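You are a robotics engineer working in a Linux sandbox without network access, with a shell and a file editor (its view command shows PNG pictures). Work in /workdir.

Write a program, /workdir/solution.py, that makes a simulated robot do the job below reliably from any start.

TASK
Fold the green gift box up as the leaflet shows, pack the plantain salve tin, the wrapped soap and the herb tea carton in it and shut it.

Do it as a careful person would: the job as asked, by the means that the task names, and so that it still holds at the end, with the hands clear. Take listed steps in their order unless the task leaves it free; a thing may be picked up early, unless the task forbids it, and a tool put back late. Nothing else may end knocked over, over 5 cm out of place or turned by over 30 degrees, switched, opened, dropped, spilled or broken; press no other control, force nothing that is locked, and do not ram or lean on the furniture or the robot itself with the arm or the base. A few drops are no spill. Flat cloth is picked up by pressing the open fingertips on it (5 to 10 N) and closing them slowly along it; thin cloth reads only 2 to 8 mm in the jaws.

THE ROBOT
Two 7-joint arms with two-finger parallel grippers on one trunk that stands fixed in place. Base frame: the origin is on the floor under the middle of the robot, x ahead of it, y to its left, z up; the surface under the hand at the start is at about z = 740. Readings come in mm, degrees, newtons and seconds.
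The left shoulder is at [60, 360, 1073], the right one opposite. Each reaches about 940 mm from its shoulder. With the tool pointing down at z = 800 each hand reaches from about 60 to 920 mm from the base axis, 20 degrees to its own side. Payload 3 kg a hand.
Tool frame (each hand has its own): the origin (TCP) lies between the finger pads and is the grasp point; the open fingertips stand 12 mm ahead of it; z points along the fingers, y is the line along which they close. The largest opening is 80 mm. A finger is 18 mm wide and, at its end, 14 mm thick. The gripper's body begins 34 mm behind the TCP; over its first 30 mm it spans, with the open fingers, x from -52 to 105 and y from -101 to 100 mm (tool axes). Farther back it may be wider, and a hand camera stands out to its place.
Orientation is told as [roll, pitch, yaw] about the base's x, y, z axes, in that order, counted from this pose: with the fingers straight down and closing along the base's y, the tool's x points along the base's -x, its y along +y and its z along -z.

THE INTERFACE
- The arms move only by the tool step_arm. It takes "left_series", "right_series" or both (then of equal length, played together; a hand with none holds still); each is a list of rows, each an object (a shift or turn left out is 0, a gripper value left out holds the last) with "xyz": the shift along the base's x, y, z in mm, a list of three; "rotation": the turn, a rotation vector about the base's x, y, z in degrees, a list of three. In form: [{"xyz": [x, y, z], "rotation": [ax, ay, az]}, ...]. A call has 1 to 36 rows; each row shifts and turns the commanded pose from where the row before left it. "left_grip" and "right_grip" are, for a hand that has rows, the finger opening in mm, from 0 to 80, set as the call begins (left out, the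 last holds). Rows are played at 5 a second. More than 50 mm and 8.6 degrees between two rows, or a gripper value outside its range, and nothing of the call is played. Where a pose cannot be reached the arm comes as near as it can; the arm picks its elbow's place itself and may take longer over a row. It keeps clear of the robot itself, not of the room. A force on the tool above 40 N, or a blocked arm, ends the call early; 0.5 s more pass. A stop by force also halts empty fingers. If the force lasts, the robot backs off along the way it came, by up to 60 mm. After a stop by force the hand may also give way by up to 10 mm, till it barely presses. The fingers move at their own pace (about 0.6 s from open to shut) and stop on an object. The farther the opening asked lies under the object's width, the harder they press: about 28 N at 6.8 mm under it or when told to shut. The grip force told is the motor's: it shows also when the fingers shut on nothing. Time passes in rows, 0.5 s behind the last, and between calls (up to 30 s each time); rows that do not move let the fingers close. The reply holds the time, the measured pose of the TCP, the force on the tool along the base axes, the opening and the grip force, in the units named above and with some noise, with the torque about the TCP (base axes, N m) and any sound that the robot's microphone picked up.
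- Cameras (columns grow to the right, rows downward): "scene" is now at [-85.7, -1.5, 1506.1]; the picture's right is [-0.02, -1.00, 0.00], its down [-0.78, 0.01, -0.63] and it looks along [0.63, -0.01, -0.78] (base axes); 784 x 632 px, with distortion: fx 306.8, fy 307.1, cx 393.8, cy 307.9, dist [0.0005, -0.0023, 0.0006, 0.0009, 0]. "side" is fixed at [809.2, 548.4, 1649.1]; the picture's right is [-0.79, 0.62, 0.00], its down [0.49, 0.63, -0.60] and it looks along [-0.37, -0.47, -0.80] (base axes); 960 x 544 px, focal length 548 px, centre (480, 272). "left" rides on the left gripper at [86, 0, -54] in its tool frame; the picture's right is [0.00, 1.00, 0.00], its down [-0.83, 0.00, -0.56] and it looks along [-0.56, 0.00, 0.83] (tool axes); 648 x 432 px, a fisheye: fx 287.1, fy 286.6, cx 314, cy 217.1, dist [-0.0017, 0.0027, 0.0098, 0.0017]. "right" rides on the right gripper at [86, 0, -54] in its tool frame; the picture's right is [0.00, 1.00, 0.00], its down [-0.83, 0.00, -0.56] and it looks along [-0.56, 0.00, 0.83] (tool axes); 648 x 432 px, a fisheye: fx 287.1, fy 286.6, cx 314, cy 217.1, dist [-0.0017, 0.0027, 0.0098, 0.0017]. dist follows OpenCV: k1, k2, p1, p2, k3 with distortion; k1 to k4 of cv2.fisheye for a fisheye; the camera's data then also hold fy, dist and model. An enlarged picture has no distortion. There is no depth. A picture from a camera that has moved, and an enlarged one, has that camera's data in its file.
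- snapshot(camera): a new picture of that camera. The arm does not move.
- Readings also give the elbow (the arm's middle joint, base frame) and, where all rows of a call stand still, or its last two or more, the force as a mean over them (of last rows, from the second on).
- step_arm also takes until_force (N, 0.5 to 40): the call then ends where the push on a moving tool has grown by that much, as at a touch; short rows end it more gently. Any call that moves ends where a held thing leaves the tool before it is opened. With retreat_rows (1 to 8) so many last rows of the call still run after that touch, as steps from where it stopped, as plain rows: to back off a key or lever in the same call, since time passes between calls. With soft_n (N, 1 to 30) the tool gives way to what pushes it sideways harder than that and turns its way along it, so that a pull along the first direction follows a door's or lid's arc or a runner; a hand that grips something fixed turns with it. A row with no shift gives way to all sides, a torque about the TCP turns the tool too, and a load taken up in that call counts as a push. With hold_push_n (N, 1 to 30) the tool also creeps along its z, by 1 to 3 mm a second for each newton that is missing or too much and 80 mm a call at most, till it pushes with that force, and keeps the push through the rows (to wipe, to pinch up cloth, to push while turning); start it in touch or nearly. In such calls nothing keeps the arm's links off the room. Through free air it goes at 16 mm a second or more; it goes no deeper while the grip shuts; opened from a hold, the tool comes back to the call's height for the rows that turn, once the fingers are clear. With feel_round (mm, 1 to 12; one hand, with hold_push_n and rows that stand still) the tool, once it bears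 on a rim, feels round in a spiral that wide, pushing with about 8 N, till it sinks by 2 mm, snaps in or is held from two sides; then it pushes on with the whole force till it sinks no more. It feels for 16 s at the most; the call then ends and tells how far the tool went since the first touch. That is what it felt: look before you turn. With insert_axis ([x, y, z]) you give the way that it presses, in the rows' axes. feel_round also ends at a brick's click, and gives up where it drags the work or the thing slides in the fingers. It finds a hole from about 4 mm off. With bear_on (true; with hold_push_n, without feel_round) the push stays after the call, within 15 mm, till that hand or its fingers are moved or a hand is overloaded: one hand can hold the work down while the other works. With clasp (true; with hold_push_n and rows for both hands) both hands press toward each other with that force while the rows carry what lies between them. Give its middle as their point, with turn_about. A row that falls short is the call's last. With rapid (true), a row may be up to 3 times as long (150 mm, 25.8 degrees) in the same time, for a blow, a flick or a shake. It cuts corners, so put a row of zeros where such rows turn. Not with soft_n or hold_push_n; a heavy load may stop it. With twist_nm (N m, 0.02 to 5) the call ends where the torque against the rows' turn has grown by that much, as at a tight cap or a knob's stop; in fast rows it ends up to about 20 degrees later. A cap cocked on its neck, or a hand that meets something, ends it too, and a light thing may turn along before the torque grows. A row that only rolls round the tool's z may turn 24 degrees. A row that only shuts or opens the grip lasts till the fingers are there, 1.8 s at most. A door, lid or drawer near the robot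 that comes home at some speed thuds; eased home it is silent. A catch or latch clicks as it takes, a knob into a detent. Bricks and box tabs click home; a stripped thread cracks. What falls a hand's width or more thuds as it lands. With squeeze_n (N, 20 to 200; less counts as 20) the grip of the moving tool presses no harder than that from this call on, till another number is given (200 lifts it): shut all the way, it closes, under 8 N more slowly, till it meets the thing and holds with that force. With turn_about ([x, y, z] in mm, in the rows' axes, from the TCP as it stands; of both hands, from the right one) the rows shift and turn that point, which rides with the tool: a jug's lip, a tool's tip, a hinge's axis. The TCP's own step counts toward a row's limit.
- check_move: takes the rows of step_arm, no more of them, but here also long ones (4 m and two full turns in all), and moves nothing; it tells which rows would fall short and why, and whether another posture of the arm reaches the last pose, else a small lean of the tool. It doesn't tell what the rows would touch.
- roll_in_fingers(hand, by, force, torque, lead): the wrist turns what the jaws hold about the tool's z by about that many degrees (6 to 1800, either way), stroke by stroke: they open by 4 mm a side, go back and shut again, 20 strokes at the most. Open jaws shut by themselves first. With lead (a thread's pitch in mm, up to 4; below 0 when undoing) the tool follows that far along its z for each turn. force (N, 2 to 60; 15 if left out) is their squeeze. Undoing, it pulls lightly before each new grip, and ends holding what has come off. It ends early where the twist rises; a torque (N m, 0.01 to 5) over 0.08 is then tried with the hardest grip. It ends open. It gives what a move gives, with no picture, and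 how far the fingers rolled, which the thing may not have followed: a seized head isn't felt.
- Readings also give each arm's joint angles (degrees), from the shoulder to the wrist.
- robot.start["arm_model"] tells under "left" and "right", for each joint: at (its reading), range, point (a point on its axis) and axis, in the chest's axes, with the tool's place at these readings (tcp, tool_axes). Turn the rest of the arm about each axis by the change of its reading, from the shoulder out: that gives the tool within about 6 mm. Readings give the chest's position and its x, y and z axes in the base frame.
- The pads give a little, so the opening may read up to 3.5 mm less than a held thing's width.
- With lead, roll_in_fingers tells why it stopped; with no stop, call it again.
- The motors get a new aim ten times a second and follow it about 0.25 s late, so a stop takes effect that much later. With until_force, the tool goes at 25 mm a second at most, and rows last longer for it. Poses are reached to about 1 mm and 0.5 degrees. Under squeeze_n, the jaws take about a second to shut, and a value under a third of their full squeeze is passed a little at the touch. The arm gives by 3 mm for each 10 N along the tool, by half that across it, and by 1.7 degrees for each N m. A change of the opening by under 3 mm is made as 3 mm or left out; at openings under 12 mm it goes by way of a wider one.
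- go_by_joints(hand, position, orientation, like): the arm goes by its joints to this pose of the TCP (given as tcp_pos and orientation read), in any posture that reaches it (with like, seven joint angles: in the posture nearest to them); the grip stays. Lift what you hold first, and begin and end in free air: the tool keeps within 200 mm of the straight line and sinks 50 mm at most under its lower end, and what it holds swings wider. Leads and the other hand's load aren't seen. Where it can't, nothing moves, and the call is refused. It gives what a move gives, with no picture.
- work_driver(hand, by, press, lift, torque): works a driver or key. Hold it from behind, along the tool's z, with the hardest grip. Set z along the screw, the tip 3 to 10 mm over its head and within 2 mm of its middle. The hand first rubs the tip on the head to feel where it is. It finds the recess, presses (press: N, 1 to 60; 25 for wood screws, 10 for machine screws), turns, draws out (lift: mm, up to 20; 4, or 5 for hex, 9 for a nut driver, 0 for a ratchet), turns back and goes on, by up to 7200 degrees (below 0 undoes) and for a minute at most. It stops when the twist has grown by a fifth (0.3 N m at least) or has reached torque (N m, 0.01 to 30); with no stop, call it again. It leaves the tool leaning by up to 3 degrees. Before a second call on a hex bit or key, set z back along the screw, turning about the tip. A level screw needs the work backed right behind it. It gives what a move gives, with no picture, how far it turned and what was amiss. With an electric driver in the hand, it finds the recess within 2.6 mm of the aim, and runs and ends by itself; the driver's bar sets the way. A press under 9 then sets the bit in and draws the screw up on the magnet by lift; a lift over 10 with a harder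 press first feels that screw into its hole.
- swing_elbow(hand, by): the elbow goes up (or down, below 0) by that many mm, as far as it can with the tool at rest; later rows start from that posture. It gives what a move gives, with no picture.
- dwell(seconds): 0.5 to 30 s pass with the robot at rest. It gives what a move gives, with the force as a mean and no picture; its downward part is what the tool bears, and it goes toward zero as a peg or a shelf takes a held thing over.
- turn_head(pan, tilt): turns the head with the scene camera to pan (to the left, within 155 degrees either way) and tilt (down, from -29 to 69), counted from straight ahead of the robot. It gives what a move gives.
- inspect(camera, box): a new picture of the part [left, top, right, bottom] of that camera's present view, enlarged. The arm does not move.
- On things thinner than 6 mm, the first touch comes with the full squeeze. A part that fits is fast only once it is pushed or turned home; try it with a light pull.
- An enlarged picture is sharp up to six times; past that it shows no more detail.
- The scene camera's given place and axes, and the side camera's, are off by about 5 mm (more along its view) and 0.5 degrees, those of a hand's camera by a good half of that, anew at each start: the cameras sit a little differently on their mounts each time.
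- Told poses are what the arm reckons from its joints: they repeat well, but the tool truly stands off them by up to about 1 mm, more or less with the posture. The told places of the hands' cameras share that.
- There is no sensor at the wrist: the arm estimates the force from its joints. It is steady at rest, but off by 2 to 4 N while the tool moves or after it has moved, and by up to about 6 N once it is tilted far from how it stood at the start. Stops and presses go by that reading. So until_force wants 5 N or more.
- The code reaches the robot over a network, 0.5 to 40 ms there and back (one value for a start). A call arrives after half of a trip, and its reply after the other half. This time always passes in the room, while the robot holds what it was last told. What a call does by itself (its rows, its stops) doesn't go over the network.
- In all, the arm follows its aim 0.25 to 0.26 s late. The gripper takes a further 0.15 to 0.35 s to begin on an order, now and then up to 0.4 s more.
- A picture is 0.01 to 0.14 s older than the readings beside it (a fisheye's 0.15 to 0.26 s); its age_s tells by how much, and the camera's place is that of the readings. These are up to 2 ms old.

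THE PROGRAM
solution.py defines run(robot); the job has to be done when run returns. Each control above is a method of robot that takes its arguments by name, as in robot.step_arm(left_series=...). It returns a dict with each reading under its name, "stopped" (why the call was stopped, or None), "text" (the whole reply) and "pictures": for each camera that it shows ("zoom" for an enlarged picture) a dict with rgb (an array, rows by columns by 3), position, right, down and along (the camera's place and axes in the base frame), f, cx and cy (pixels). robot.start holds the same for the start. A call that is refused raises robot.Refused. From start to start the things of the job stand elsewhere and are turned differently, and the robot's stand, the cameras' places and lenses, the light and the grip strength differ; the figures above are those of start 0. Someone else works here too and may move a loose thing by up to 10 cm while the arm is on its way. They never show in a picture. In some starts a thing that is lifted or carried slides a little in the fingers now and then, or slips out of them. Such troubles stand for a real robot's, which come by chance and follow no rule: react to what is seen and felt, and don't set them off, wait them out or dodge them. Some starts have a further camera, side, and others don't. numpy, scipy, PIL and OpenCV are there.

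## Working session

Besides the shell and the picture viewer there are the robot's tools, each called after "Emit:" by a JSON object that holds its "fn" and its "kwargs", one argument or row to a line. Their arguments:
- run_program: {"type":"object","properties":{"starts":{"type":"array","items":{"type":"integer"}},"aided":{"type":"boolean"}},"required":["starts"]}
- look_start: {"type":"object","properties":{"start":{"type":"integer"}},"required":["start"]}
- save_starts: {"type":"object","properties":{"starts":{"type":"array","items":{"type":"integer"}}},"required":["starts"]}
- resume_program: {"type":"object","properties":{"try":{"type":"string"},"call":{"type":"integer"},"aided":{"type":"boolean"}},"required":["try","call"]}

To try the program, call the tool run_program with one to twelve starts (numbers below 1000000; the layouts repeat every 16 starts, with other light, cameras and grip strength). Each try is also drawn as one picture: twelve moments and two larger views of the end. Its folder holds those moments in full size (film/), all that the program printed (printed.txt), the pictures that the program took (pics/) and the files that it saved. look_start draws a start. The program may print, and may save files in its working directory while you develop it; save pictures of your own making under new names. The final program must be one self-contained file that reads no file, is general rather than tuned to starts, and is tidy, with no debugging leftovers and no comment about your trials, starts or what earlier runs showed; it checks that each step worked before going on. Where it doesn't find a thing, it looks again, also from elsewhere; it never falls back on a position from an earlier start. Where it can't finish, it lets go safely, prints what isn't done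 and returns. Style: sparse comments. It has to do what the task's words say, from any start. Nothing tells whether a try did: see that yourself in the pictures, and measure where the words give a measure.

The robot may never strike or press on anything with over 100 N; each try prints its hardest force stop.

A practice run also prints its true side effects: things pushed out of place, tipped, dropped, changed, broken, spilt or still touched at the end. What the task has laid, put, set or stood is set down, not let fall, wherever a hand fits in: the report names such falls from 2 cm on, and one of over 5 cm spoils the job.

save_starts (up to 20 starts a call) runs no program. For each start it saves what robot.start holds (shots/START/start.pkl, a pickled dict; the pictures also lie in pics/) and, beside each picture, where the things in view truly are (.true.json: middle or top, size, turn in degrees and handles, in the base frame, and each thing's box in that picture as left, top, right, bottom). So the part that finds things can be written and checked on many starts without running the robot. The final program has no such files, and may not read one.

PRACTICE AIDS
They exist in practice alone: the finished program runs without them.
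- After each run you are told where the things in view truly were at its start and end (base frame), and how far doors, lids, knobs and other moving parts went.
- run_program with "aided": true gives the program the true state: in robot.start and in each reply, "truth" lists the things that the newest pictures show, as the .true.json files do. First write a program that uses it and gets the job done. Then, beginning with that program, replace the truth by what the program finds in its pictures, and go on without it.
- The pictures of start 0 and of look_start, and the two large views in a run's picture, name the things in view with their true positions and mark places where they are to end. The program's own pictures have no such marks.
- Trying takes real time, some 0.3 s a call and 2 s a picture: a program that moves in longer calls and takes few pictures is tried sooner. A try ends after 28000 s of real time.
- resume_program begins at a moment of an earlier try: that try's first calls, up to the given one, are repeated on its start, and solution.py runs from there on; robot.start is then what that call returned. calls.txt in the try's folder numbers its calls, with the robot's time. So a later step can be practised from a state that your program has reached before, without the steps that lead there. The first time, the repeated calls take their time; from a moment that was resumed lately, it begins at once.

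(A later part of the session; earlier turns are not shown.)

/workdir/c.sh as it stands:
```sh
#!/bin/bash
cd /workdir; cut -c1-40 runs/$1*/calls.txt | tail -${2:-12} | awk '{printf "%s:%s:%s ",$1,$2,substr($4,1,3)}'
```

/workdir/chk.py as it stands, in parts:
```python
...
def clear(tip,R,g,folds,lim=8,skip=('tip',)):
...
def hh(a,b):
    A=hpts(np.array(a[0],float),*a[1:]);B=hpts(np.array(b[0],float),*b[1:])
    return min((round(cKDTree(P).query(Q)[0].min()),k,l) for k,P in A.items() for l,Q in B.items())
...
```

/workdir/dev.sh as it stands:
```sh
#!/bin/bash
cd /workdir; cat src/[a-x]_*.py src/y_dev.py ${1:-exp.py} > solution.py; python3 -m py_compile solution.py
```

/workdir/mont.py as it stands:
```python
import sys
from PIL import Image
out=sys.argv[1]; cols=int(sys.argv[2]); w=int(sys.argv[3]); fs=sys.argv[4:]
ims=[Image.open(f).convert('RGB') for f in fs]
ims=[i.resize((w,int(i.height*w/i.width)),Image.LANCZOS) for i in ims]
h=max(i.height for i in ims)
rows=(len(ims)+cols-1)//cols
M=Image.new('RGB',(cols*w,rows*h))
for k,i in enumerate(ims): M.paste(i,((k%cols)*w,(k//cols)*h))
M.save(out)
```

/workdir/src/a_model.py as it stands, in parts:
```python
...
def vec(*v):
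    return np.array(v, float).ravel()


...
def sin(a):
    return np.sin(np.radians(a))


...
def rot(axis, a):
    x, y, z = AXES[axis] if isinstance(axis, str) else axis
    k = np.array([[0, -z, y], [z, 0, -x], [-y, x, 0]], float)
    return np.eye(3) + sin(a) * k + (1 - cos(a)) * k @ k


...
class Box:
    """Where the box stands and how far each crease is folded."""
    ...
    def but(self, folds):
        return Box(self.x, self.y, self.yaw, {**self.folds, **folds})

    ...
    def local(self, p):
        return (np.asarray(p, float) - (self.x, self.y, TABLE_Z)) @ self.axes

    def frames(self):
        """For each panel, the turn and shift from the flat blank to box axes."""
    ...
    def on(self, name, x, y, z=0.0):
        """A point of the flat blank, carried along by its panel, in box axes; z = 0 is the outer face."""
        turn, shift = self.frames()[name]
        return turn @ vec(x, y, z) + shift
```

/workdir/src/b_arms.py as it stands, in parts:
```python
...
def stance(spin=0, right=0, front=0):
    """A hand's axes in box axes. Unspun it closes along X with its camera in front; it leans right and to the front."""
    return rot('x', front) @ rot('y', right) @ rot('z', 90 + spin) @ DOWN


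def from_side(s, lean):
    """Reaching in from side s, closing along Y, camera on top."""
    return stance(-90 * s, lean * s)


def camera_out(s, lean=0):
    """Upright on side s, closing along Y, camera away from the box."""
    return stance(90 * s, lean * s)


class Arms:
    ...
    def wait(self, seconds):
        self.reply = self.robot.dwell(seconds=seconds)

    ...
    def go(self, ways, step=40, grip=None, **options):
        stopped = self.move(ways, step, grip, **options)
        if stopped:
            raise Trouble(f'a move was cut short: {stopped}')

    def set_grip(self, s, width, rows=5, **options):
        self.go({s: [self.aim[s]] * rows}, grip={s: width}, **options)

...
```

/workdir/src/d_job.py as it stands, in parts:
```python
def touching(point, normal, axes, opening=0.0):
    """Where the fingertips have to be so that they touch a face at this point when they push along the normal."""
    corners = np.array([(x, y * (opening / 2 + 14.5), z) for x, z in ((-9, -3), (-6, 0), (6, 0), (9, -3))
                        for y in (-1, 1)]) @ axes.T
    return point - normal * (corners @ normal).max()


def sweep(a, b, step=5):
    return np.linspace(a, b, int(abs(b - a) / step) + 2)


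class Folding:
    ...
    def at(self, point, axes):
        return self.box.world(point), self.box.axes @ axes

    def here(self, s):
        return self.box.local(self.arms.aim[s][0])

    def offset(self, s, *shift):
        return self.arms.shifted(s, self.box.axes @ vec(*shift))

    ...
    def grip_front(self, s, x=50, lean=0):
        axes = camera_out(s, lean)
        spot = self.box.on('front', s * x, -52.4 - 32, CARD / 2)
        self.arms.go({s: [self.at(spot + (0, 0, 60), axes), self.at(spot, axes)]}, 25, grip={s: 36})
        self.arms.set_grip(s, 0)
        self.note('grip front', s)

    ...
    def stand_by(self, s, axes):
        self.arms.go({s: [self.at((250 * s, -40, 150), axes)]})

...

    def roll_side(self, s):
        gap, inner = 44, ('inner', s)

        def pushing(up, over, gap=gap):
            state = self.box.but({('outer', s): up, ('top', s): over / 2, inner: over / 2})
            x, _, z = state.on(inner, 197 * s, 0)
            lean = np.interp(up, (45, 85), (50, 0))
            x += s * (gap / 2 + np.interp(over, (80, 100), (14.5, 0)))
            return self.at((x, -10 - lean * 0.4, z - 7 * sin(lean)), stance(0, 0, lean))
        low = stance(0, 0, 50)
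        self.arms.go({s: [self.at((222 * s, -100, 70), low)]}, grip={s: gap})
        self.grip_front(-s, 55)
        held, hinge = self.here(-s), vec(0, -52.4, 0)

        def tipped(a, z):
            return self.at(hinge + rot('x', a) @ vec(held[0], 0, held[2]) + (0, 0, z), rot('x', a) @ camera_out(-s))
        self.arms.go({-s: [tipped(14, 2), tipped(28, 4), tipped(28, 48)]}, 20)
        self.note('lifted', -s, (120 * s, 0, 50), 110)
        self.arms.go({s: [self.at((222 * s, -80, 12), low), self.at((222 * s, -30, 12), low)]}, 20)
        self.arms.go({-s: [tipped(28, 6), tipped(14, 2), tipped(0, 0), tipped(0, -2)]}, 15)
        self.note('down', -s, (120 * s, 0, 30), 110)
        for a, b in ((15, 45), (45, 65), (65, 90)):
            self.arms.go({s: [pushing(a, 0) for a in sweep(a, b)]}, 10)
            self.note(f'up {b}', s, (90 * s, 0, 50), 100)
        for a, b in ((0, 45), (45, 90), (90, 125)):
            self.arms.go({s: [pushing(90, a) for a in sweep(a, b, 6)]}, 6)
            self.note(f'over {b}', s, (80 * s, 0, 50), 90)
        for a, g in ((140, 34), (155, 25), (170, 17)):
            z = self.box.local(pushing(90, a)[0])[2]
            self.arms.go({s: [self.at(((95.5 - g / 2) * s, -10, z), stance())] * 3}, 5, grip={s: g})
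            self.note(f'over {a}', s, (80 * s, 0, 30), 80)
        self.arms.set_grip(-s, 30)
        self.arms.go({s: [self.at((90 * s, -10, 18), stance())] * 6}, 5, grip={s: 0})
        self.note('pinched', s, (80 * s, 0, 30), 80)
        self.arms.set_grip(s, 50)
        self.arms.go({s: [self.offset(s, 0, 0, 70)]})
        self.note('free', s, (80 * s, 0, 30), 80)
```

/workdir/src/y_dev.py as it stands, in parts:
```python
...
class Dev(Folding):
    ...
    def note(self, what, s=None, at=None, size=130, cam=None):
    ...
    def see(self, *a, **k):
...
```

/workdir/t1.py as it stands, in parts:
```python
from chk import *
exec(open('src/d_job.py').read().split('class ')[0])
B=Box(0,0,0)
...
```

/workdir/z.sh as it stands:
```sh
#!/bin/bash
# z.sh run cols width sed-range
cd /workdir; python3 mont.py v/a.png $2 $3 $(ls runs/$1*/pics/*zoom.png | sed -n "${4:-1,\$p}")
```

View /workdir/v/a.png

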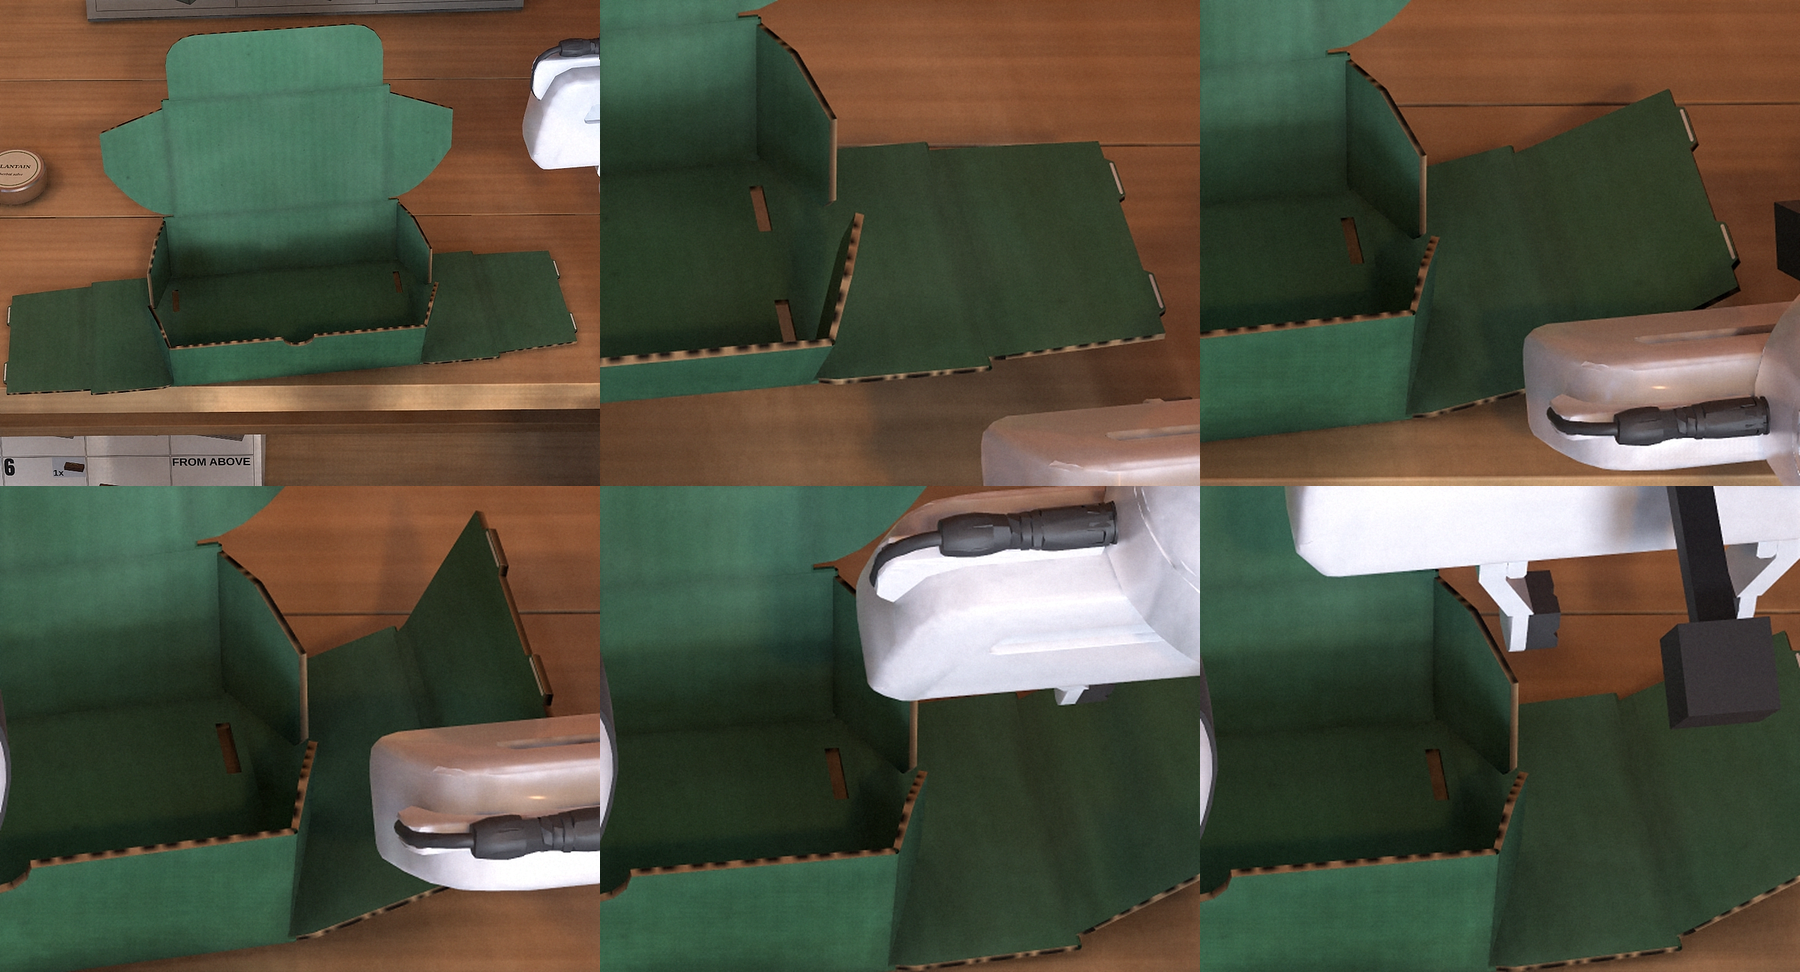

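```bash
cd /workdir && python3 - <<'E'
s=open('src/d_job.py').read()
i=s.index('    def roll_side')
s=s[:i]+'''    def roll_side(self, s):
        gap, inner = 50, ('inner', s)

        def pushing(up, over):
            state = self.box.but({('outer', s): up, ('top', s): min(90, over * 0.7), inner: over - min(90, over * 0.7)})
            x, _, z = state.on(inner, np.interp(up, (45, 85), (180, 195)) * s, 0)
            lean = np.interp(up, (55, 88), (50, 0))
            x += s * (gap / 2 + np.interp(over, (70, 100), (14.5, 0)))
            return self.at((x, -6 - lean * 0.5, z - 7 * sin(lean)), stance(0, 0, lean))
        low = stance(0, 0, 50)
        self.arms.go({s: [self.at((215 * s, -100, 70), low)]}, grip={s: gap})
        self.grip_front(-s, 60)
        held, hinge = self.here(-s), vec(0, -52.4, 0)

        def tipped(a, z):
            return self.at(hinge + rot('x', a) @ vec(held[0], 0, held[2]) + (0, 0, z), rot('x', a) @ camera_out(-s))
        self.arms.go({-s: [tipped(14, 2), tipped(28, 4), tipped(28, 48)]}, 20)
        self.arms.go({s: [self.at((215 * s, -80, 12), low), self.at((215 * s, -31, 12), low)]}, 20)
        self.arms.go({-s: [tipped(28, 6), tipped(22, 0), tipped(22, -2)]}, 15)
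        self.note('down', -s, (120 * s, 0, 30), 110)
        for a, b in ((12, 40), (40, 62)):
            self.arms.go({s: [pushing(a, 10) for a in sweep(a, b)]}, 10)
            self.note(f'up {b}', s, (90 * s, 0, 50), 100)
        self.arms.go({s: [pushing(a, 10) for a in sweep(62, 88, 3)], -s: [tipped(np.interp(a, (62, 85), (22, 0)), -2) for a in sweep(62, 88, 3)]}, 10)
        self.note(f'up', s, (90 * s, 0, 50), 100)
        for a, b in ((10, 50), (50, 90), (90, 125)):
            self.arms.go({s: [pushing(92, a) for a in sweep(a, b, 6)]}, 6)
            self.note(f'over {b}', s, (80 * s, 0, 50), 90)
        for a, g in ((140, 36), (155, 27), (168, 19)):
            z = self.box.local(pushing(90, a)[0])[2]
            self.arms.go({s: [self.at(((96 - g / 2) * s, -6, z), stance())]}, 4)
            self.arms.set_grip(s, g, 3)
            self.note(f'over {a}', s, (80 * s, 0, 30), 80)
        self.arms.set_grip(-s, 30)
        self.arms.go({s: [self.at((90 * s, -6, 20), stance())]}, 4)
        self.arms.set_grip(s, 0)
        self.note('pinched', s, (80 * s, 0, 30), 80)
        self.arms.set_grip(s, 50)
        self.arms.go({s: [self.offset(s, 0, 0, 90), self.offset(s, 150 * s, 0, 100)], -s: [self.offset(-s, 0, 0, 90), self.offset(-s, -150 * s, 0, 100)]})
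        self.note('free', s, (60 * s, 0, 30), 90)
'''
open('src/d_job.py','w').write(s)
E
cat > exp.py <<'E'
def run(robot):
    j=Dev(robot,Box(560.2,-17.8,-86.3).but({'front':80,'back':77})); A=j.arms; j.cam='scene'
    j.roll_side(1)
    j.see()
E
./dev.sh; python3 - <<'E'
import sys; sys.path.insert(0,'/workdir')
from chk import *
exec(open('/workdir/src/b_arms.py').read())
for up in (40,62,70,78,88):
    st=Box(0,0,0).but({('outer',1):up,('top',1):7,('inner',1):3}); x,_,z=st.on(('inner',1),np.interp(up,(45,85),(180,195)),0); lean=np.interp(up,(55,88),(50,0))
    a=np.interp(up,(62,85),(22,0))
    R=((x+39.5,-6-lean*.5,z-7*sin(lean)),stance(0,0,lean),50); L=(vec(0,-52.4,0)+rot('x',a)@vec(-60,0,33),rot('x',a)@camera_out(-1),3)
    print(up,hh(R,L),clear(*R,{**st.folds,'front':90-a,'back':90}),'|',clear(*L,{'front':90-a,'back':90}))
for p in ((72,-6,65),(72,-6,40),(88,-6,20)):
    R=(p,stance(),50); print(p,hh(R,L),clear(*R,{'front':90,'back':90}))
E
```

```text
40 (104, 'body', 'black') cam/table:6 mid1/inner1:0 root1/inner1:6 | mid-1/front:1 mid1/front:0
62 (79, 'body', 'black') mid1/inner1:0 root1/inner1:2 | mid-1/front:1 mid1/front:0
70 (68, 'body', 'black') mid1/inner1:0 root1/inner1:3 | mid-1/front:0 mid1/front:0
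78 (56, 'body', 'black') mid1/inner1:0 | mid-1/front:0 mid1/front:0
88 (44, 'body', 'black') mid1/inner1:7 | body/lid:2 body/wing-1:5 mid-1/front:0 mid1/front:0
(72, -6, 65) (1, 'body', 'hub') black/lid:5 black/tuck:5 black/wing1:5
(72, -6, 40) (1, 'body', 'hub') black/lid:5 black/wing1:5
(88, -6, 20) (7, 'body', 'black') black/lid:5 black/wing1:5
```

Emit:
{"fn": "resume_program", "kwargs": {
  "try": "025",
  "call": 101,
  "aided": true
}}

```text
refused: try: one of 014_start15, 015_start15, 016_start15, 017_start15, 018_start15, 019_start15, 020_start15, 021_start15, 022_start15, 023_start15, 024_start15, 025_start15
```

```bash
cd /workdir && python3 - <<'E'
s=open('src/d_job.py').read()
s=s.replace("self.grip_front(-s, 60)","self.grip_front(-s, 62, 10)").replace("rot('x', a) @ camera_out(-s))","rot('x', a) @ camera_out(-s, 10))")
s=s.replace("-6 - lean * 0.5","-10 - lean * 0.45").replace(", -6, z), stance","  , -10, z), stance").replace("90 * s, -6, 20","90 * s, -10, 20").replace("-31, 12","-33, 12")
open('src/d_job.py','w').write(s)
E
./dev.sh
```

```text
(no output)
```

Emit:
{"fn": "resume_program", "kwargs": {
  "try": "025_start15",
  "call": 101,
  "aided": true
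}}

```text
start 15: the program crashed; ended at 210 s after 19 calls; force stops 1, the hardest at 49 N; side effects: gift front is still touched; gift right inner is still touched; picture: runs/026_start15/film.png
truly, at the start (base frame, mm): green gift box middle [611.0, -10.0, 741.0], turned -89.0 degrees; plantain salve tin middle [721.0, 208.0, 749.0], turned -94.0 degrees; green gift box inside top [615.0, -10.0, 743.0], turned -89.0 degrees; wrapped soap middle [591.0, 286.0, 749.0], turned 25.0 degrees; herb tea carton middle [736.0, -393.0, 749.0], turned -177.0 degrees; green gift box right front ear middle [534.0, -125.0, 741.0], turned to -0.0 degrees (shut 90.0, open 0.0); green gift box right wall top middle [614.0, -164.0, 741.0], turned to 0.0 degrees (shut 90.0, open 0.0); green gift box right outer wall middle [613.0, -132.0, 741.0], turned to -0.0 degrees (shut 90.0, open 0.0); green gift box right inner wall middle [615.0, -195.0, 741.0], turned to 0.0 degrees (shut 90.0, open 0.0); green gift box front wall middle [530.0, -12.0, 741.0], turned to -0.0 degrees (shut 90.0, open 0.0); green gift box left inner wall middle [607.0, 175.0, 741.0], turned to 0.0 degrees (shut 90.0, open 0.0); green gift box left front ear middle [529.0, 101.0, 741.0], turned to -0.0 degrees (shut 90.0, open 0.0); green gift box right back ear middle [693.0, -122.0, 741.0], turned to 0.0 degrees (shut 90.0, open 0.0); green gift box left wall top middle [608.0, 143.0, 741.0], turned to 0.0 degrees (shut 90.0, open 0.0); green gift box left outer wall middle [608.0, 112.0, 741.0], turned to -0.0 degrees (shut 90.0, open 0.0); green gift box back wall middle [692.0, -9.0, 741.0], turned to -0.0 degrees (shut 90.0, open 0.0)
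truly, at the end (base frame, mm): green gift box middle [562.0, -18.0, 742.0], turned -86.0 degrees; plantain salve tin middle [721.0, 208.0, 749.0], turned -94.0 degrees; green gift box inside top [566.0, -18.0, 743.0], turned -86.0 degrees; wrapped soap middle [591.0, 286.0, 749.0], turned 25.0 degrees; herb tea carton middle [736.0, -393.0, 749.0], turned -177.0 degrees; green gift box right inner wall middle [568.0, -113.0, 833.0], turned to 1.8 degrees (shut 90.0, open 0.0); green gift box right wall top middle [568.0, -115.0, 802.0], turned to 4.4 degrees (shut 90.0, open 0.0); green gift box left front ear middle [525.0, 77.0, 769.0], turned to 72.9 degrees (shut 90.0, open 0.0); green gift box right outer wall middle [568.0, -113.0, 770.0], turned to 86.2 degrees (shut 90.0, open 0.0); green gift box right front ear middle [538.0, -110.0, 769.0], turned to 89.2 degrees (shut 90.0, open 0.0); green gift box front wall middle [509.0, -21.0, 770.0], turned to 89.7 degrees (shut 90.0, open 0.0); green gift box right back ear middle [609.0, -106.0, 775.0], turned to 87.8 degrees (shut 90.0, open 0.0); green gift box left outer wall middle [554.0, 104.0, 742.0], turned to 0.8 degrees (shut 90.0, open 0.0); green gift box left back ear middle [598.0, 81.0, 775.0], turned to 73.2 degrees (shut 90.0, open 0.0); green gift box right lid wing middle [661.0, -114.0, 842.0], turned to 1.2 degrees (shut 90.0, open 0.0); green gift box left wall top middle [552.0, 136.0, 742.0], turned to -0.1 degrees (shut 90.0, open 0.0)
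truly, parts that move: green gift box right front ear turns from 90 (shut) to 0 (open) degrees: -0 at the start, -0 to 89.7 on the way, 89.2 at the end; green gift box right wall top turns from 90 (shut) to 0 (open) degrees: 0 at the start, -0.7 to 12.9 on the way, 4.4 at the end; green gift box right outer wall turns from 90 (shut) to 0 (open) degrees: -0 at the start, -0 to 90.2 on the way, 86.2 at the end; green gift box right inner wall turns from 90 (shut) to 0 (open) degrees: 0 at the start, -4.3 to 12 on the way, 1.8 at the end; green gift box front wall turns from 90 (shut) to 0 (open) degrees: -0 at the start, -0 to 90.2 on the way, 89.7 at the end; green gift box left inner wall turns from 90 (shut) to 0 (open) degrees: 0 at the start, 0 to 0.1 on the way, 0.1 at the end; green gift box left front ear turns from 90 (shut) to 0 (open) degrees: -0 at the start, -0.8 to 125.6 on the way, 72.9 at the end; green gift box right back ear turns from 90 (shut) to 0 (open) degrees: 0 at the start, 0 to 90.2 on the way, 87.8 at the end
[193] grip front: l p[-62.  -57.6  33.4] e[0.  0.3 0.4] F[ 2.1 -0.6  0.8] g3.0
[198] down: l p[-61.3 -63.7  31.3] e[0.7 1.  2.6] F[ 0.4 -0.4  6. ] g3.0 feL=73 innerR=3 front=67 topR=4 outerL=1 outerR=19 beL=74 feR=69 back=74 box[-0.6  2.8  2. ] yaw1.3 tilt0
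[200] up 40: r p[196.9 -32.7  54.6] e[-0.  -0.2  0.2] F[ 2.2  0.2 -6.5] g49.6 feL=73 front=67 innerR=4 topR=5 outerL=1 feR=69 outerR=44 beL=74 beR=69 box[-1.6  3.9  3. ] yaw1.3 tilt1
[202] up 62: r p[172.  -28.4  81.3] e[-0.4 -0.7  0.1] F[ 1.6 -0.6 -4.8] g49.6 feL=73 front=66 innerR=5 topR=6 feR=76 outerL=1 outerR=62 beL=74 beR=77 box[-3.4  7.   4. ] yaw3.3 tilt1
[205] up: r p[130.6 -11.5 103.1] e[ 0.3 -1.5  0. ] F[ 4.  -6.  -2.8] g49.2 feL=73 front=88 topR=1 outerL=2 feR=89 beL=74 outerR=87 back=70 beR=88 box[-13.6  18.7   5. ] yaw14.3 tilt2
[207] over 50: r p[ 97.5 -11.3  90.1] e[-0.1 -1.3  1.6] F[ 3.3 -6.9  2.8] g49.2 feL=73 front=88 innerR=12 topR=13 feR=90 outerL=1 outerR=90 beL=74 beR=90 back=70 box[-18.4  22.    2. ] yaw17.3 tilt1
[209] over 90: r p[75.  -9.6 76.4] e[-1.9  0.4 14.8] F[ 3.6 -4.3 33.1] g50.0 innerR=-4 feL=73 outerR=89 feR=89 front=89 beR=89 outerL=1 beL=73 wingR=1 box[0.3 1.8 1. ] yaw0.3 tilt0
Traceback (most recent call last):
  File "solution.py", line 443, in run
    j.roll_side(1)
    ~~~~~~~~~~~^^^
  File "solution.py", line 355, in roll_side
    self.arms.go({s: [pushing(92, a) for a in sweep(a, b, 6)]}, 6)
    ~~~~~~~~~~~~^^^^^^^^^^^^^^^^^^^^^^^^^^^^^^^^^^^^^^^^^^^^^^^^^^
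  File "solution.py", line 199, in go
    raise Trouble(f'a move was cut short: {stopped}')
<run_path>.Trouble: a move was cut short: stopped in row 3 (right hand): the force on the tool passed its limit at 49 N (the readings are from after the stop); the commanded pose is now the measured one
```

```bash
cd /workdir && ./z.sh 026 3 560 '1,6p'; ./c.sh 026 22
```

```text
99:185.3:ins 100:185.4:sna 101:185.4:ins 102:188.3:ste 103:191.0:ste 104:193.1:ste 105:195.0:ste 106:196.9:ste 107:198.5:ste 108:198.5:sna 109:198.5:ins 110:200.4:ste 111:200.4:ins 112:202.2:ste 113:202.2:ins 114:204.7:ste 115:204.7:ins 116:207.1:ste 117:207.1:ins 118:209.2:ste 119:209.2:ins 120:210.3:ste 
```

View /workdir/v/a.png

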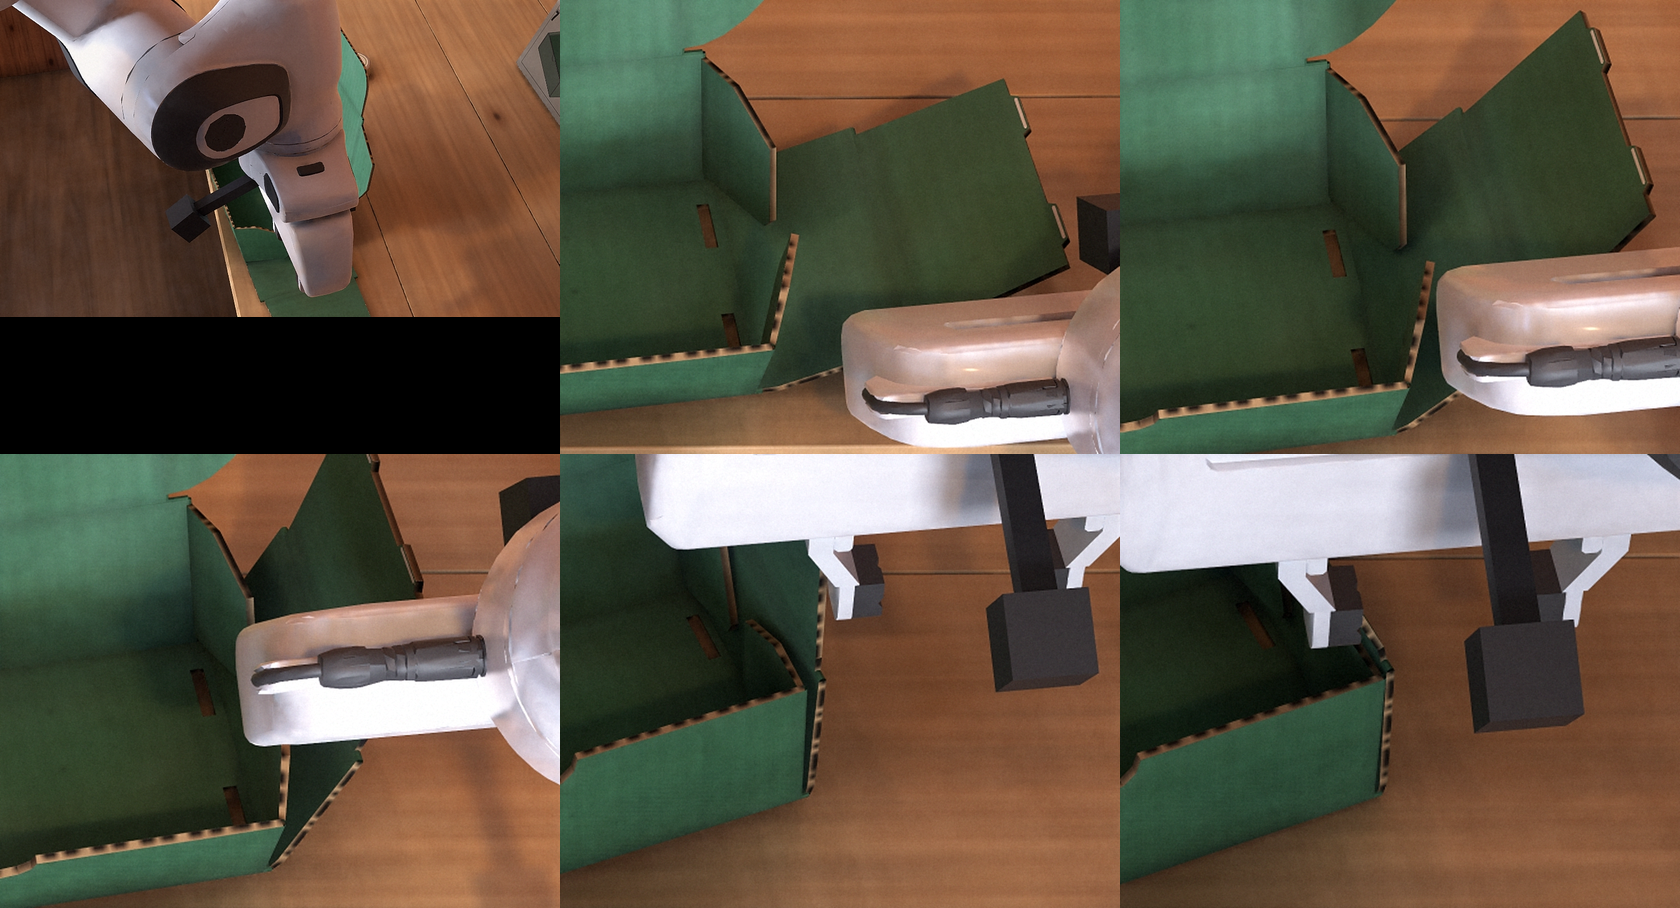

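```bash
cd /workdir && python3 - <<'E'
s=open('src/d_job.py').read()
i=s.index('    def roll_side')
s=s[:i]+'''    def raise_side(self, s):
        axes = stance(0, 0, 50)

        def under(a):
            x, _, z = self.box.but({('outer', s): a, ('top', s): 5, ('inner', s): 4}).on(('inner', s), 178 * s, 0)
            return self.at((x + 14.5 * s, -31, z - 5), axes)
        self.arms.go({s: [self.at((190 * s, -110, 70), axes)]}, grip={s: 0})
        self.grip_front(-s, 55)
        held, hinge = self.here(-s), vec(0, -52.4, 0)

        def tipped(a, z):
            return self.at(hinge + rot('x', a) @ vec(held[0], 0, held[2]) + (0, -2, z), rot('x', a) @ camera_out(-s))
        self.arms.go({-s: [tipped(12, 2), tipped(24, 4), tipped(24, 48)]}, 20)
        self.arms.go({s: [self.at((190 * s, -80, 14), axes), self.at((190 * s, -33, 14), axes)]}, 20)
        self.arms.go({-s: [tipped(24, 6), tipped(20, 0), tipped(20, -2)]}, 15)
        self.arms.go({s: [under(a) for a in sweep(14, 92)]}, 10)
        self.arms.go({-s: [tipped(10, -1), tipped(0, -1)]})
        self.arms.wait(6)
        self.note('up', s, (90 * s, 0, 50), 100)
        self.arms.go({s: [under(a) for a in sweep(92, 35, 10)]}, 20)
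        self.arms.go({s: [self.offset(s, 30 * s, -50, 0)]})
        self.arms.set_grip(-s, 36)
        self.arms.go({-s: [self.offset(-s, 0, 0, 100)], s: [self.offset(s, 30 * s, 0, 80)]})

    def roll_side(self, s):
        gap, inner, backing = 46, ('inner', s), from_side(-s, 72)

        def pushing(up, over):
            top = min(90, over * 0.7)
            state = self.box.but({('outer', s): up, ('top', s): top, inner: over - top})
            x, _, z = state.on(inner, 190 * s, 0) if over else state.on(inner, 211 * s, 0) - (0, 0, 21)
            return self.at((x + s * (gap / 2 + np.interp(over, (70, 100), (14.5, 0))), -12, z), stance())

        def against(up):
            state = self.box.but({('outer', -s): up})
            return self.at(touching(state.on(('outer', -s), -138 * s, 0), state.frames()['outer', -s][0][:, 2], backing), backing)
        near, far = self.box.folds['outer', s], self.box.folds['outer', -s]
        first, second = pushing(near - 12, 0), against(far)
        self.arms.go({s: [(first[0] + (0, 0, 70), first[1])], -s: [self.at((-230 * s, 0, 70), backing)]}, grip={s: gap, -s: 60})
        self.arms.go({s: [first], -s: [self.at((-190 * s, 0, 42), backing)]})
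        self.arms.go({-s: [second]}, 15)
        ups = sweep(near - 12, 88)
        self.arms.go({s: [pushing(a, 0) for a in ups],
                      -s: [against(min(90, far + 0.45 * max(0, a - near))) for a in ups] + [against(90)]}, 8)
        self.note(f'up', s, (70 * s, 0, 50), 100)
        for a, b in ((6, 50), (50, 90), (90, 125)):
            self.arms.go({s: [pushing(91, a) for a in sweep(a, b, 6)]}, 6)
            self.note(f'over {b}', s, (70 * s, 0, 50), 90)
        for a, g in ((140, 33), (155, 25), (168, 18)):
            z = self.box.local(pushing(90, a)[0])[2]
            self.arms.go({s: [self.at(((96 - g / 2) * s, -12, z), stance())]}, 4)
            self.arms.set_grip(s, g, 3)
            self.note(f'over {a}', s, (70 * s, 0, 30), 80)
        self.arms.go({s: [self.at((90 * s, -12, 22), stance())]}, 4)
        self.arms.set_grip(s, 0)
        self.note('pinched', s, (70 * s, 0, 30), 80)
        self.arms.go({-s: [against(far), self.at((-230 * s, 0, 45), backing)]}, 15)
        self.arms.set_grip(s, 50)
        self.arms.go({s: [self.offset(s, 0, 0, 110), self.offset(s, 170 * s, 0, 130)], -s: [self.offset(-s, -30 * s, 0, 110)]})
        self.note('free', s, (60 * s, 0, 30), 90)
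'''
open('src/d_job.py','w').write(s)
E
cat > exp.py <<'E'
def run(robot):
    j=Dev(robot,Box(560.2,-17.8,-86.3).but({'front':80,'back':77})); A=j.arms; j.cam='scene'
    j.raise_side(1); j.stand_by(-1,stance()); j.stand_by(1,camera_out(1))
    j.see()
    j.raise_side(-1); j.stand_by(-1,from_side(-1,45)); j.stand_by(1,stance())
    j.see()
    j.roll_side(1)
    j.see()
E
./dev.sh
```

```text
(no output)
```

Emit:
{"fn": "resume_program", "kwargs": {
  "try": "025_start15",
  "call": 101,
  "aided": true
}}

```text
start 15: the program crashed; ended at 282 s after 51 calls; force stops 0; side effects: gift right side is still touched; gift right inner is still touched; gift left side is still touched; picture: runs/027_start15/film.png
truly, at the start (base frame, mm): green gift box middle [611.0, -10.0, 741.0], turned -89.0 degrees; plantain salve tin middle [721.0, 208.0, 749.0], turned -94.0 degrees; green gift box inside top [615.0, -10.0, 743.0], turned -89.0 degrees; wrapped soap middle [591.0, 286.0, 749.0], turned 25.0 degrees; herb tea carton middle [736.0, -393.0, 749.0], turned -177.0 degrees; green gift box right front ear middle [534.0, -125.0, 741.0], turned to -0.0 degrees (shut 90.0, open 0.0); green gift box right wall top middle [614.0, -164.0, 741.0], turned to 0.0 degrees (shut 90.0, open 0.0); green gift box right outer wall middle [613.0, -132.0, 741.0], turned to -0.0 degrees (shut 90.0, open 0.0); green gift box right inner wall middle [615.0, -195.0, 741.0], turned to 0.0 degrees (shut 90.0, open 0.0); green gift box front wall middle [530.0, -12.0, 741.0], turned to -0.0 degrees (shut 90.0, open 0.0); green gift box left inner wall middle [607.0, 175.0, 741.0], turned to 0.0 degrees (shut 90.0, open 0.0); green gift box left front ear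 middle [529.0, 101.0, 741.0], turned to -0.0 degrees (shut 90.0, open 0.0); green gift box right back ear middle [693.0, -122.0, 741.0], turned to 0.0 degrees (shut 90.0, open 0.0); green gift box left wall top middle [608.0, 143.0, 741.0], turned to 0.0 degrees (shut 90.0, open 0.0); green gift box left outer wall middle [608.0, 112.0, 741.0], turned to -0.0 degrees (shut 90.0, open 0.0); green gift box back wall middle [692.0, -9.0, 741.0], turned to -0.0 degrees (shut 90.0, open 0.0)
truly, at the end (base frame, mm): green gift box middle [545.0, -18.0, 742.0], turned -86.0 degrees; plantain salve tin middle [721.0, 208.0, 749.0], turned -94.0 degrees; green gift box inside top [549.0, -18.0, 743.0], turned -86.0 degrees; wrapped soap middle [591.0, 286.0, 749.0], turned 25.0 degrees; herb tea carton middle [736.0, -393.0, 749.0], turned -177.0 degrees; green gift box right inner wall middle [549.0, -87.0, 784.0], turned to 91.9 degrees (shut 90.0, open 0.0); green gift box right wall top middle [551.0, -109.0, 801.0], turned to 42.8 degrees (shut 90.0, open 0.0); green gift box left wall top middle [539.0, 76.0, 802.0], turned to 1.1 degrees (shut 90.0, open 0.0); green gift box right outer wall middle [551.0, -111.0, 770.0], turned to 89.5 degrees (shut 90.0, open 0.0); green gift box left outer wall middle [539.0, 76.0, 770.0], turned to 88.7 degrees (shut 90.0, open 0.0); green gift box left back ear middle [580.0, 75.0, 775.0], turned to 88.9 degrees (shut 90.0, open 0.0); green gift box right front ear middle [512.0, -110.0, 774.0], turned to 90.9 degrees (shut 90.0, open 0.0); green gift box right back ear middle [591.0, -105.0, 775.0], turned to 91.5 degrees (shut 90.0, open 0.0); green gift box left inner wall middle [539.0, 76.0, 833.0], turned to 1.2 degrees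 (shut 90.0, open 0.0); green gift box left front ear middle [501.0, 70.0, 774.0], turned to 89.0 degrees (shut 90.0, open 0.0); green gift box left lid wing middle [630.0, 90.0, 842.0], turned to 0.0 degrees (shut 90.0, open 0.0)
truly, parts that move: green gift box right front ear turns from 90 (shut) to 0 (open) degrees: -0 at the start, -0 to 116 on the way, 90.9 at the end; green gift box right wall top turns from 90 (shut) to 0 (open) degrees: 0 at the start, 0 to 63.8 on the way, 42.8 at the end; green gift box right outer wall turns from 90 (shut) to 0 (open) degrees: -0 at the start, -0 to 96.9 on the way, 89.5 at the end; green gift box right inner wall turns from 90 (shut) to 0 (open) degrees: 0 at the start, -1 to 91.9 on the way, 91.9 at the end; green gift box front wall turns from 90 (shut) to 0 (open) degrees: -0 at the start, -0 to 89.9 on the way, 82.1 at the end; green gift box left inner wall turns from 90 (shut) to 0 (open) degrees: 0 at the start, 0 to 3.1 on the way, 1.2 at the end; green gift box left front ear turns from 90 (shut) to 0 (open) degrees: -0 at the start, -0 to 102.1 on the way, 89 at the end; green gift box right back ear turns from 90 (shut) to 0 (open) degrees: 0 at the start, 0 to 111.8 on the way, 91.5 at the end
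[193] grip front: l p[-54.  -57.4  33. ] e[ 1.   0.6 -0. ] F[ 1.3 -0.5  1. ] g3.0
[210] up: r p[102.  -31.3  82.2] e[-0.3 -0.3  1.1] F[ 3.5  1.6 -4. ] g0.0 innerR=5 topR=8 feL=73 front=89 feR=90 outerR=90 outerL=1 beR=90 beL=74 back=70 box[-1.8 -0.1  3. ] yaw0.3 tilt1
  see Box(558.0,-16.9,-86.3) front~83 back~70 feL=73 beL=74 feR=79 outerR=48 res 0.9
[233] grip front: r p[ 54.7 -56.9  33.8] e[-0.3 -0.5  0.5] F[ 0.4 -0.8  1.1] g3.0
[250] up: l p[-102.5  -31.1   81.5] e[-0.2 -0.1  0.4] F[-3.5 -1.4 -0.4] g0.0 feR=84 innerL=3 topL=7 front=89 feL=90 outerL=90 outerR=43 beL=90 topR=1 beR=68 innerR=1 box[0.2 0.9 5. ] yaw-1.7 tilt2
  see Box(556.1,-16.0,-86.5) front~83 back~70 feL=79 beL~74 outerL=47 feR=77 beR=68 outerR=43 res 0.9
[273] up: r p[135.5 -12.8  99.3] e[-0.9 -0.8  1.1] F[ 2.  -0.1 -1.1] g45.5 outerL=75 topL=1 innerR=8 beL=83 topR=9 innerL=1 feL=85 outerR=90 feR=90 beR=90 wingR=1 box[ 10.4 -27.8  16. ] yaw-4.5 tilt16
[275] over 50: r p[100.9 -12.7  87.5] e[-0.1 -0.7  1.6] F[ 5.3 -0.2  0.3] g45.1 topL=1 outerL=93 topR=30 beL=97 innerR=11 innerL=1 feL=102 outerR=96 feR=116 beR=105 wingR=1 box[ -0.6 -11.1   6. ] yaw-0.5 tilt3
[277] over 90: r p[ 80.7 -12.4  64.4] e[-0.3 -0.4  2. ] F[ 2.7 -0.6  3. ] g45.5 topR=64 topL=1 outerL=93 innerR=17 beL=98 outerR=95 innerL=1 feL=102 feR=112 beR=112 box[ -2.6 -11.    1. ] yaw0.5 tilt0
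[279] over 125: r p[ 76.7 -12.5  48. ] e[-4.1 -0.5  7.5] F[-1.7 -2.2 16.6] g46.2 topR=55 topL=1 innerR=58 outerL=93 outerR=96 beL=97 feR=114 innerL=1 beR=112 feL=99 box[ -2.6 -11.    1. ] yaw0.5 tilt0
Traceback (most recent call last):
  File "solution.py", line 467, in run
    j.roll_side(1)
    ~~~~~~~~~~~^^^
  File "solution.py", line 380, in roll_side
    self.arms.set_grip(s, g, 3)
    ~~~~~~~~~~~~~~~~~~^^^^^^^^^
  File "solution.py", line 202, in set_grip
    self.go({s: [self.aim[s]] * rows}, grip={s: width}, **options)
    ~~~~~~~^^^^^^^^^^^^^^^^^^^^^^^^^^^^^^^^^^^^^^^^^^^^^^^^^^^^^^^
  File "solution.py", line 199, in go
    raise Trouble(f'a move was cut short: {stopped}')
<run_path>.Trouble: a move was cut short: stopped in row 3 (right hand): the held thing left the tool; the commanded pose is now the measured one
```

```bash
cd /workdir && ./z.sh 027 3 560 '5p;7,10p'; ./c.sh 027 24
```

```text
129:243.6:ste 130:250.1:dwe 131:250.1:ins 132:252.0:ste 133:252.9:ste 134:255.1:ste 135:256.2:ste 136:259.7:ste 137:262.6:ste 138:262.6:ins 139:262.6:ins 140:264.1:ste 141:265.0:ste 142:266.5:ste 143:272.7:ste 144:272.7:ins 145:275.2:ste 146:275.2:ins 147:277.4:ste 148:277.4:ins 149:279.3:ste 150:279.3:ins 151:280.3:ste 152:281.9:ste 
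```

View /workdir/v/a.png

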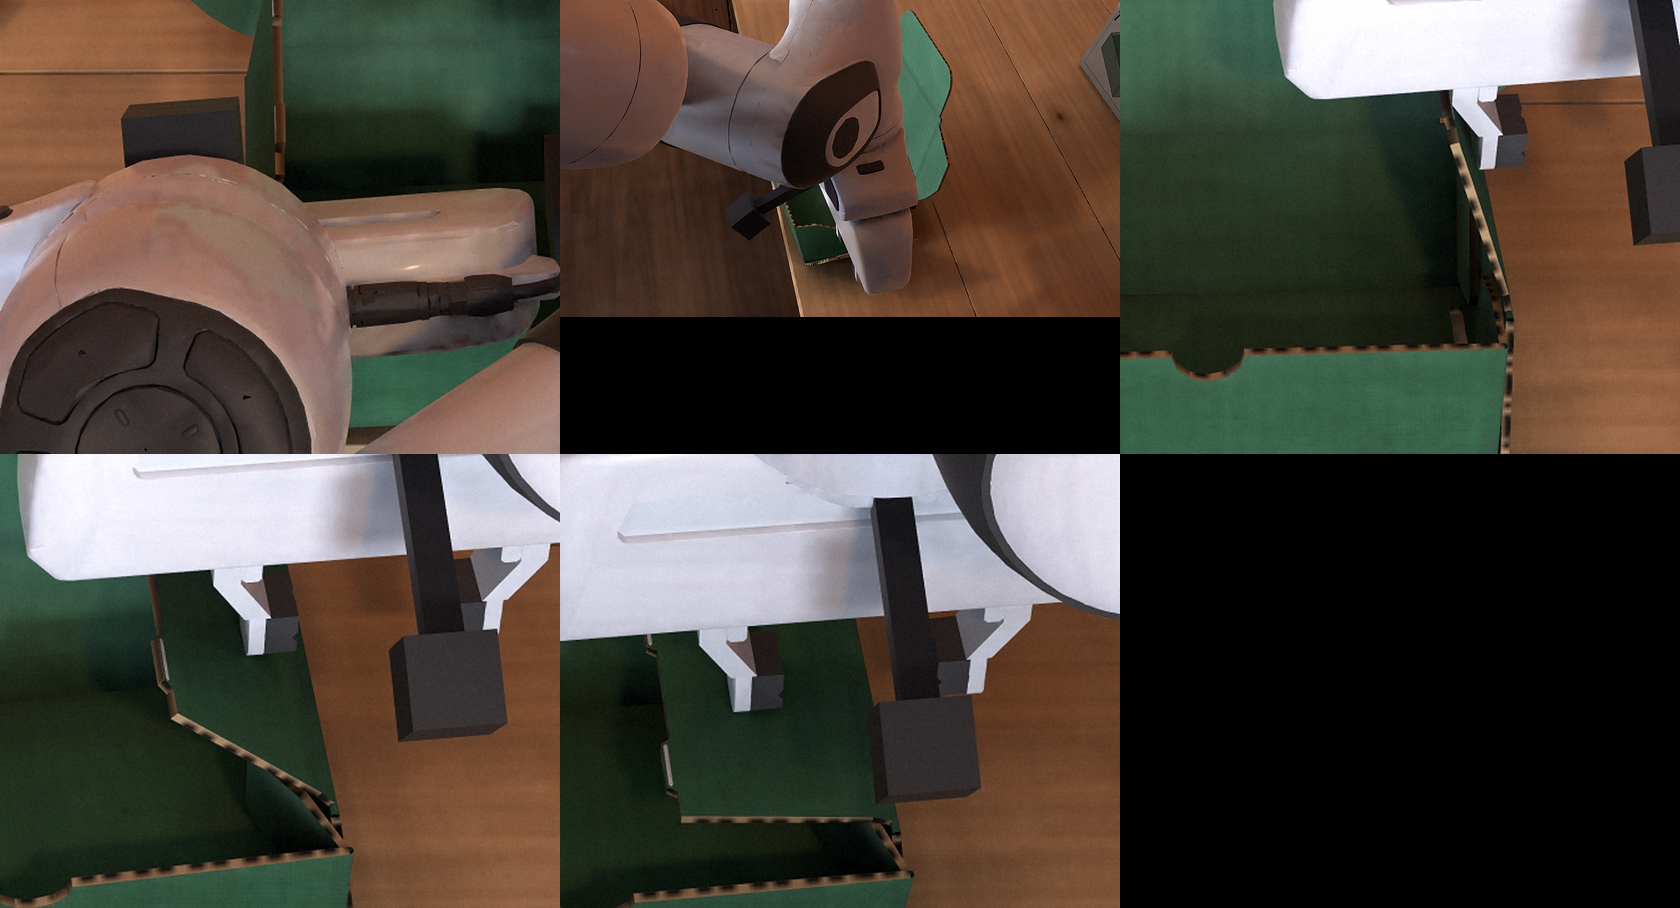

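```bash
cd /workdir
cut -c1-150 runs/017*/calls.txt | head -14; head -c 900 runs/017*/printed.txt; grep -h "held\|see Box" runs/02[0-2]*/printed.txt | cut -c1-220 | tail -8
```

```text
1 3.1 s step_arm
2 4.2 s step_arm
3 5.4 s step_arm
4 7.1 s step_arm
5 7.1 s snapshot
6 7.1 s inspect
7 8.8 s step_arm
8 8.9 s inspect
9 10.4 s step_arm
10 10.4 s inspect
11 11.7 s step_arm
12 14.8 s step_arm
13 16.4 s step_arm
14 18.1 s step_arm
[5] pressed: r p[125.6  10.4   3.2] e[0.6 0.4 3.2] F[ 0.8 -1.   7. ] g0.0
[7] turn: r p[124.8   9.5   3.1] e[-0.2 -0.5  3.1] F[-0.1 -5.4  7.4] g0.0  box[ 1.2 -2.6  1. ] yaw-3.0 tilt0
[9] turn: r p[124.   11.1   3.2] e[-1.   1.1  3.2] F[-2.   2.1  4.8] g0.0  box[ 0.9 -4.   2. ] yaw0.0 tilt0
[10] drag: r p[125.6  11.    3.2] e[0.6 1.  3.2] F[0.1 4.8 5.9] g0.0  box[ 1. -0.  1.] yaw0.0 tilt0
[573.0, -11.0, 741.0] -89.0
[18] press: l p[15.1  3.2  6.8] e[ 0.1  0.2 12.3] F[-6.4 -8.3 30.1] g79.5
[36] front held: r p[ 27.3 -22.5  29.3] e[-0.7 -2.5  4.4] F[ 2.5 -5.4  6.9] g0.0 front=140 feR=-11 feL=-11 box[1. 2. 1.] yaw0.0 tilt0
[40] front: r p[  27.6 -110.    75.3] e[-0.4 -0.6 -0.3] F[ 0.7  2.4 -3.3] g0.0 front=83 feR=-1 feL=-1 box[1. 1. 2.] yaw0.0 tilt0
[50] grip front: l p[-30.  -56.7  32.9] e[ 0.  -0.3 -0.3] F[ 0.2 -0.7  0.7] g3.0
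[52] tipped: l p[-30.8 -71.6  29.9] e[-0.8 -1.   0. ] F[0.6 1.9[90] back held: r p[ 90.1 -28.5  78.5] e[0.1 0.3 0.7] F[-2.4  2.4  2.3] g0.0 wingR=5 feR=-1 feL=-1 box[ -5.3 -19.9   2. ] yaw-5.0 tilt0
[94] held: r p[ 89.7 -32.6  74.4] e[-0.3  0.3  1.2] F[-4.3  3.6  2.6] g0.0 wingR=7 beR=-2 feR=-1 beL=-2 feL=-1 box[ -5.3 -14.9   2. ] yaw-4.0 tilt0
  see Box(562.7,-16.9,-85.1) front=82 back=36 lid=6 wingR=10 res 1.4
[96] back held: r p[ 89.8 -31.4  75.7] e[-0.2  0.1  0.9] F[-3.8  3.2  3.7] g0.0 wingR=6 feR=-1 beR=-6 beL=-6 feL=-1 lid=10 box[ 0.7 -4.8  2. ] yaw-1.9 tilt0
  see Box(559.5,-18.5,-86.5) front~82 back~80 lid~2 res 1.0
  see Box(569.1,-14.8,-84.2) front~70 back~69 feR=81 beR=29 res 0.7
  see Box(591.3,-17.0,-89.9) front~83 back~80 feL=33 beL=38 feR=81 beR=28 res 0.6
```

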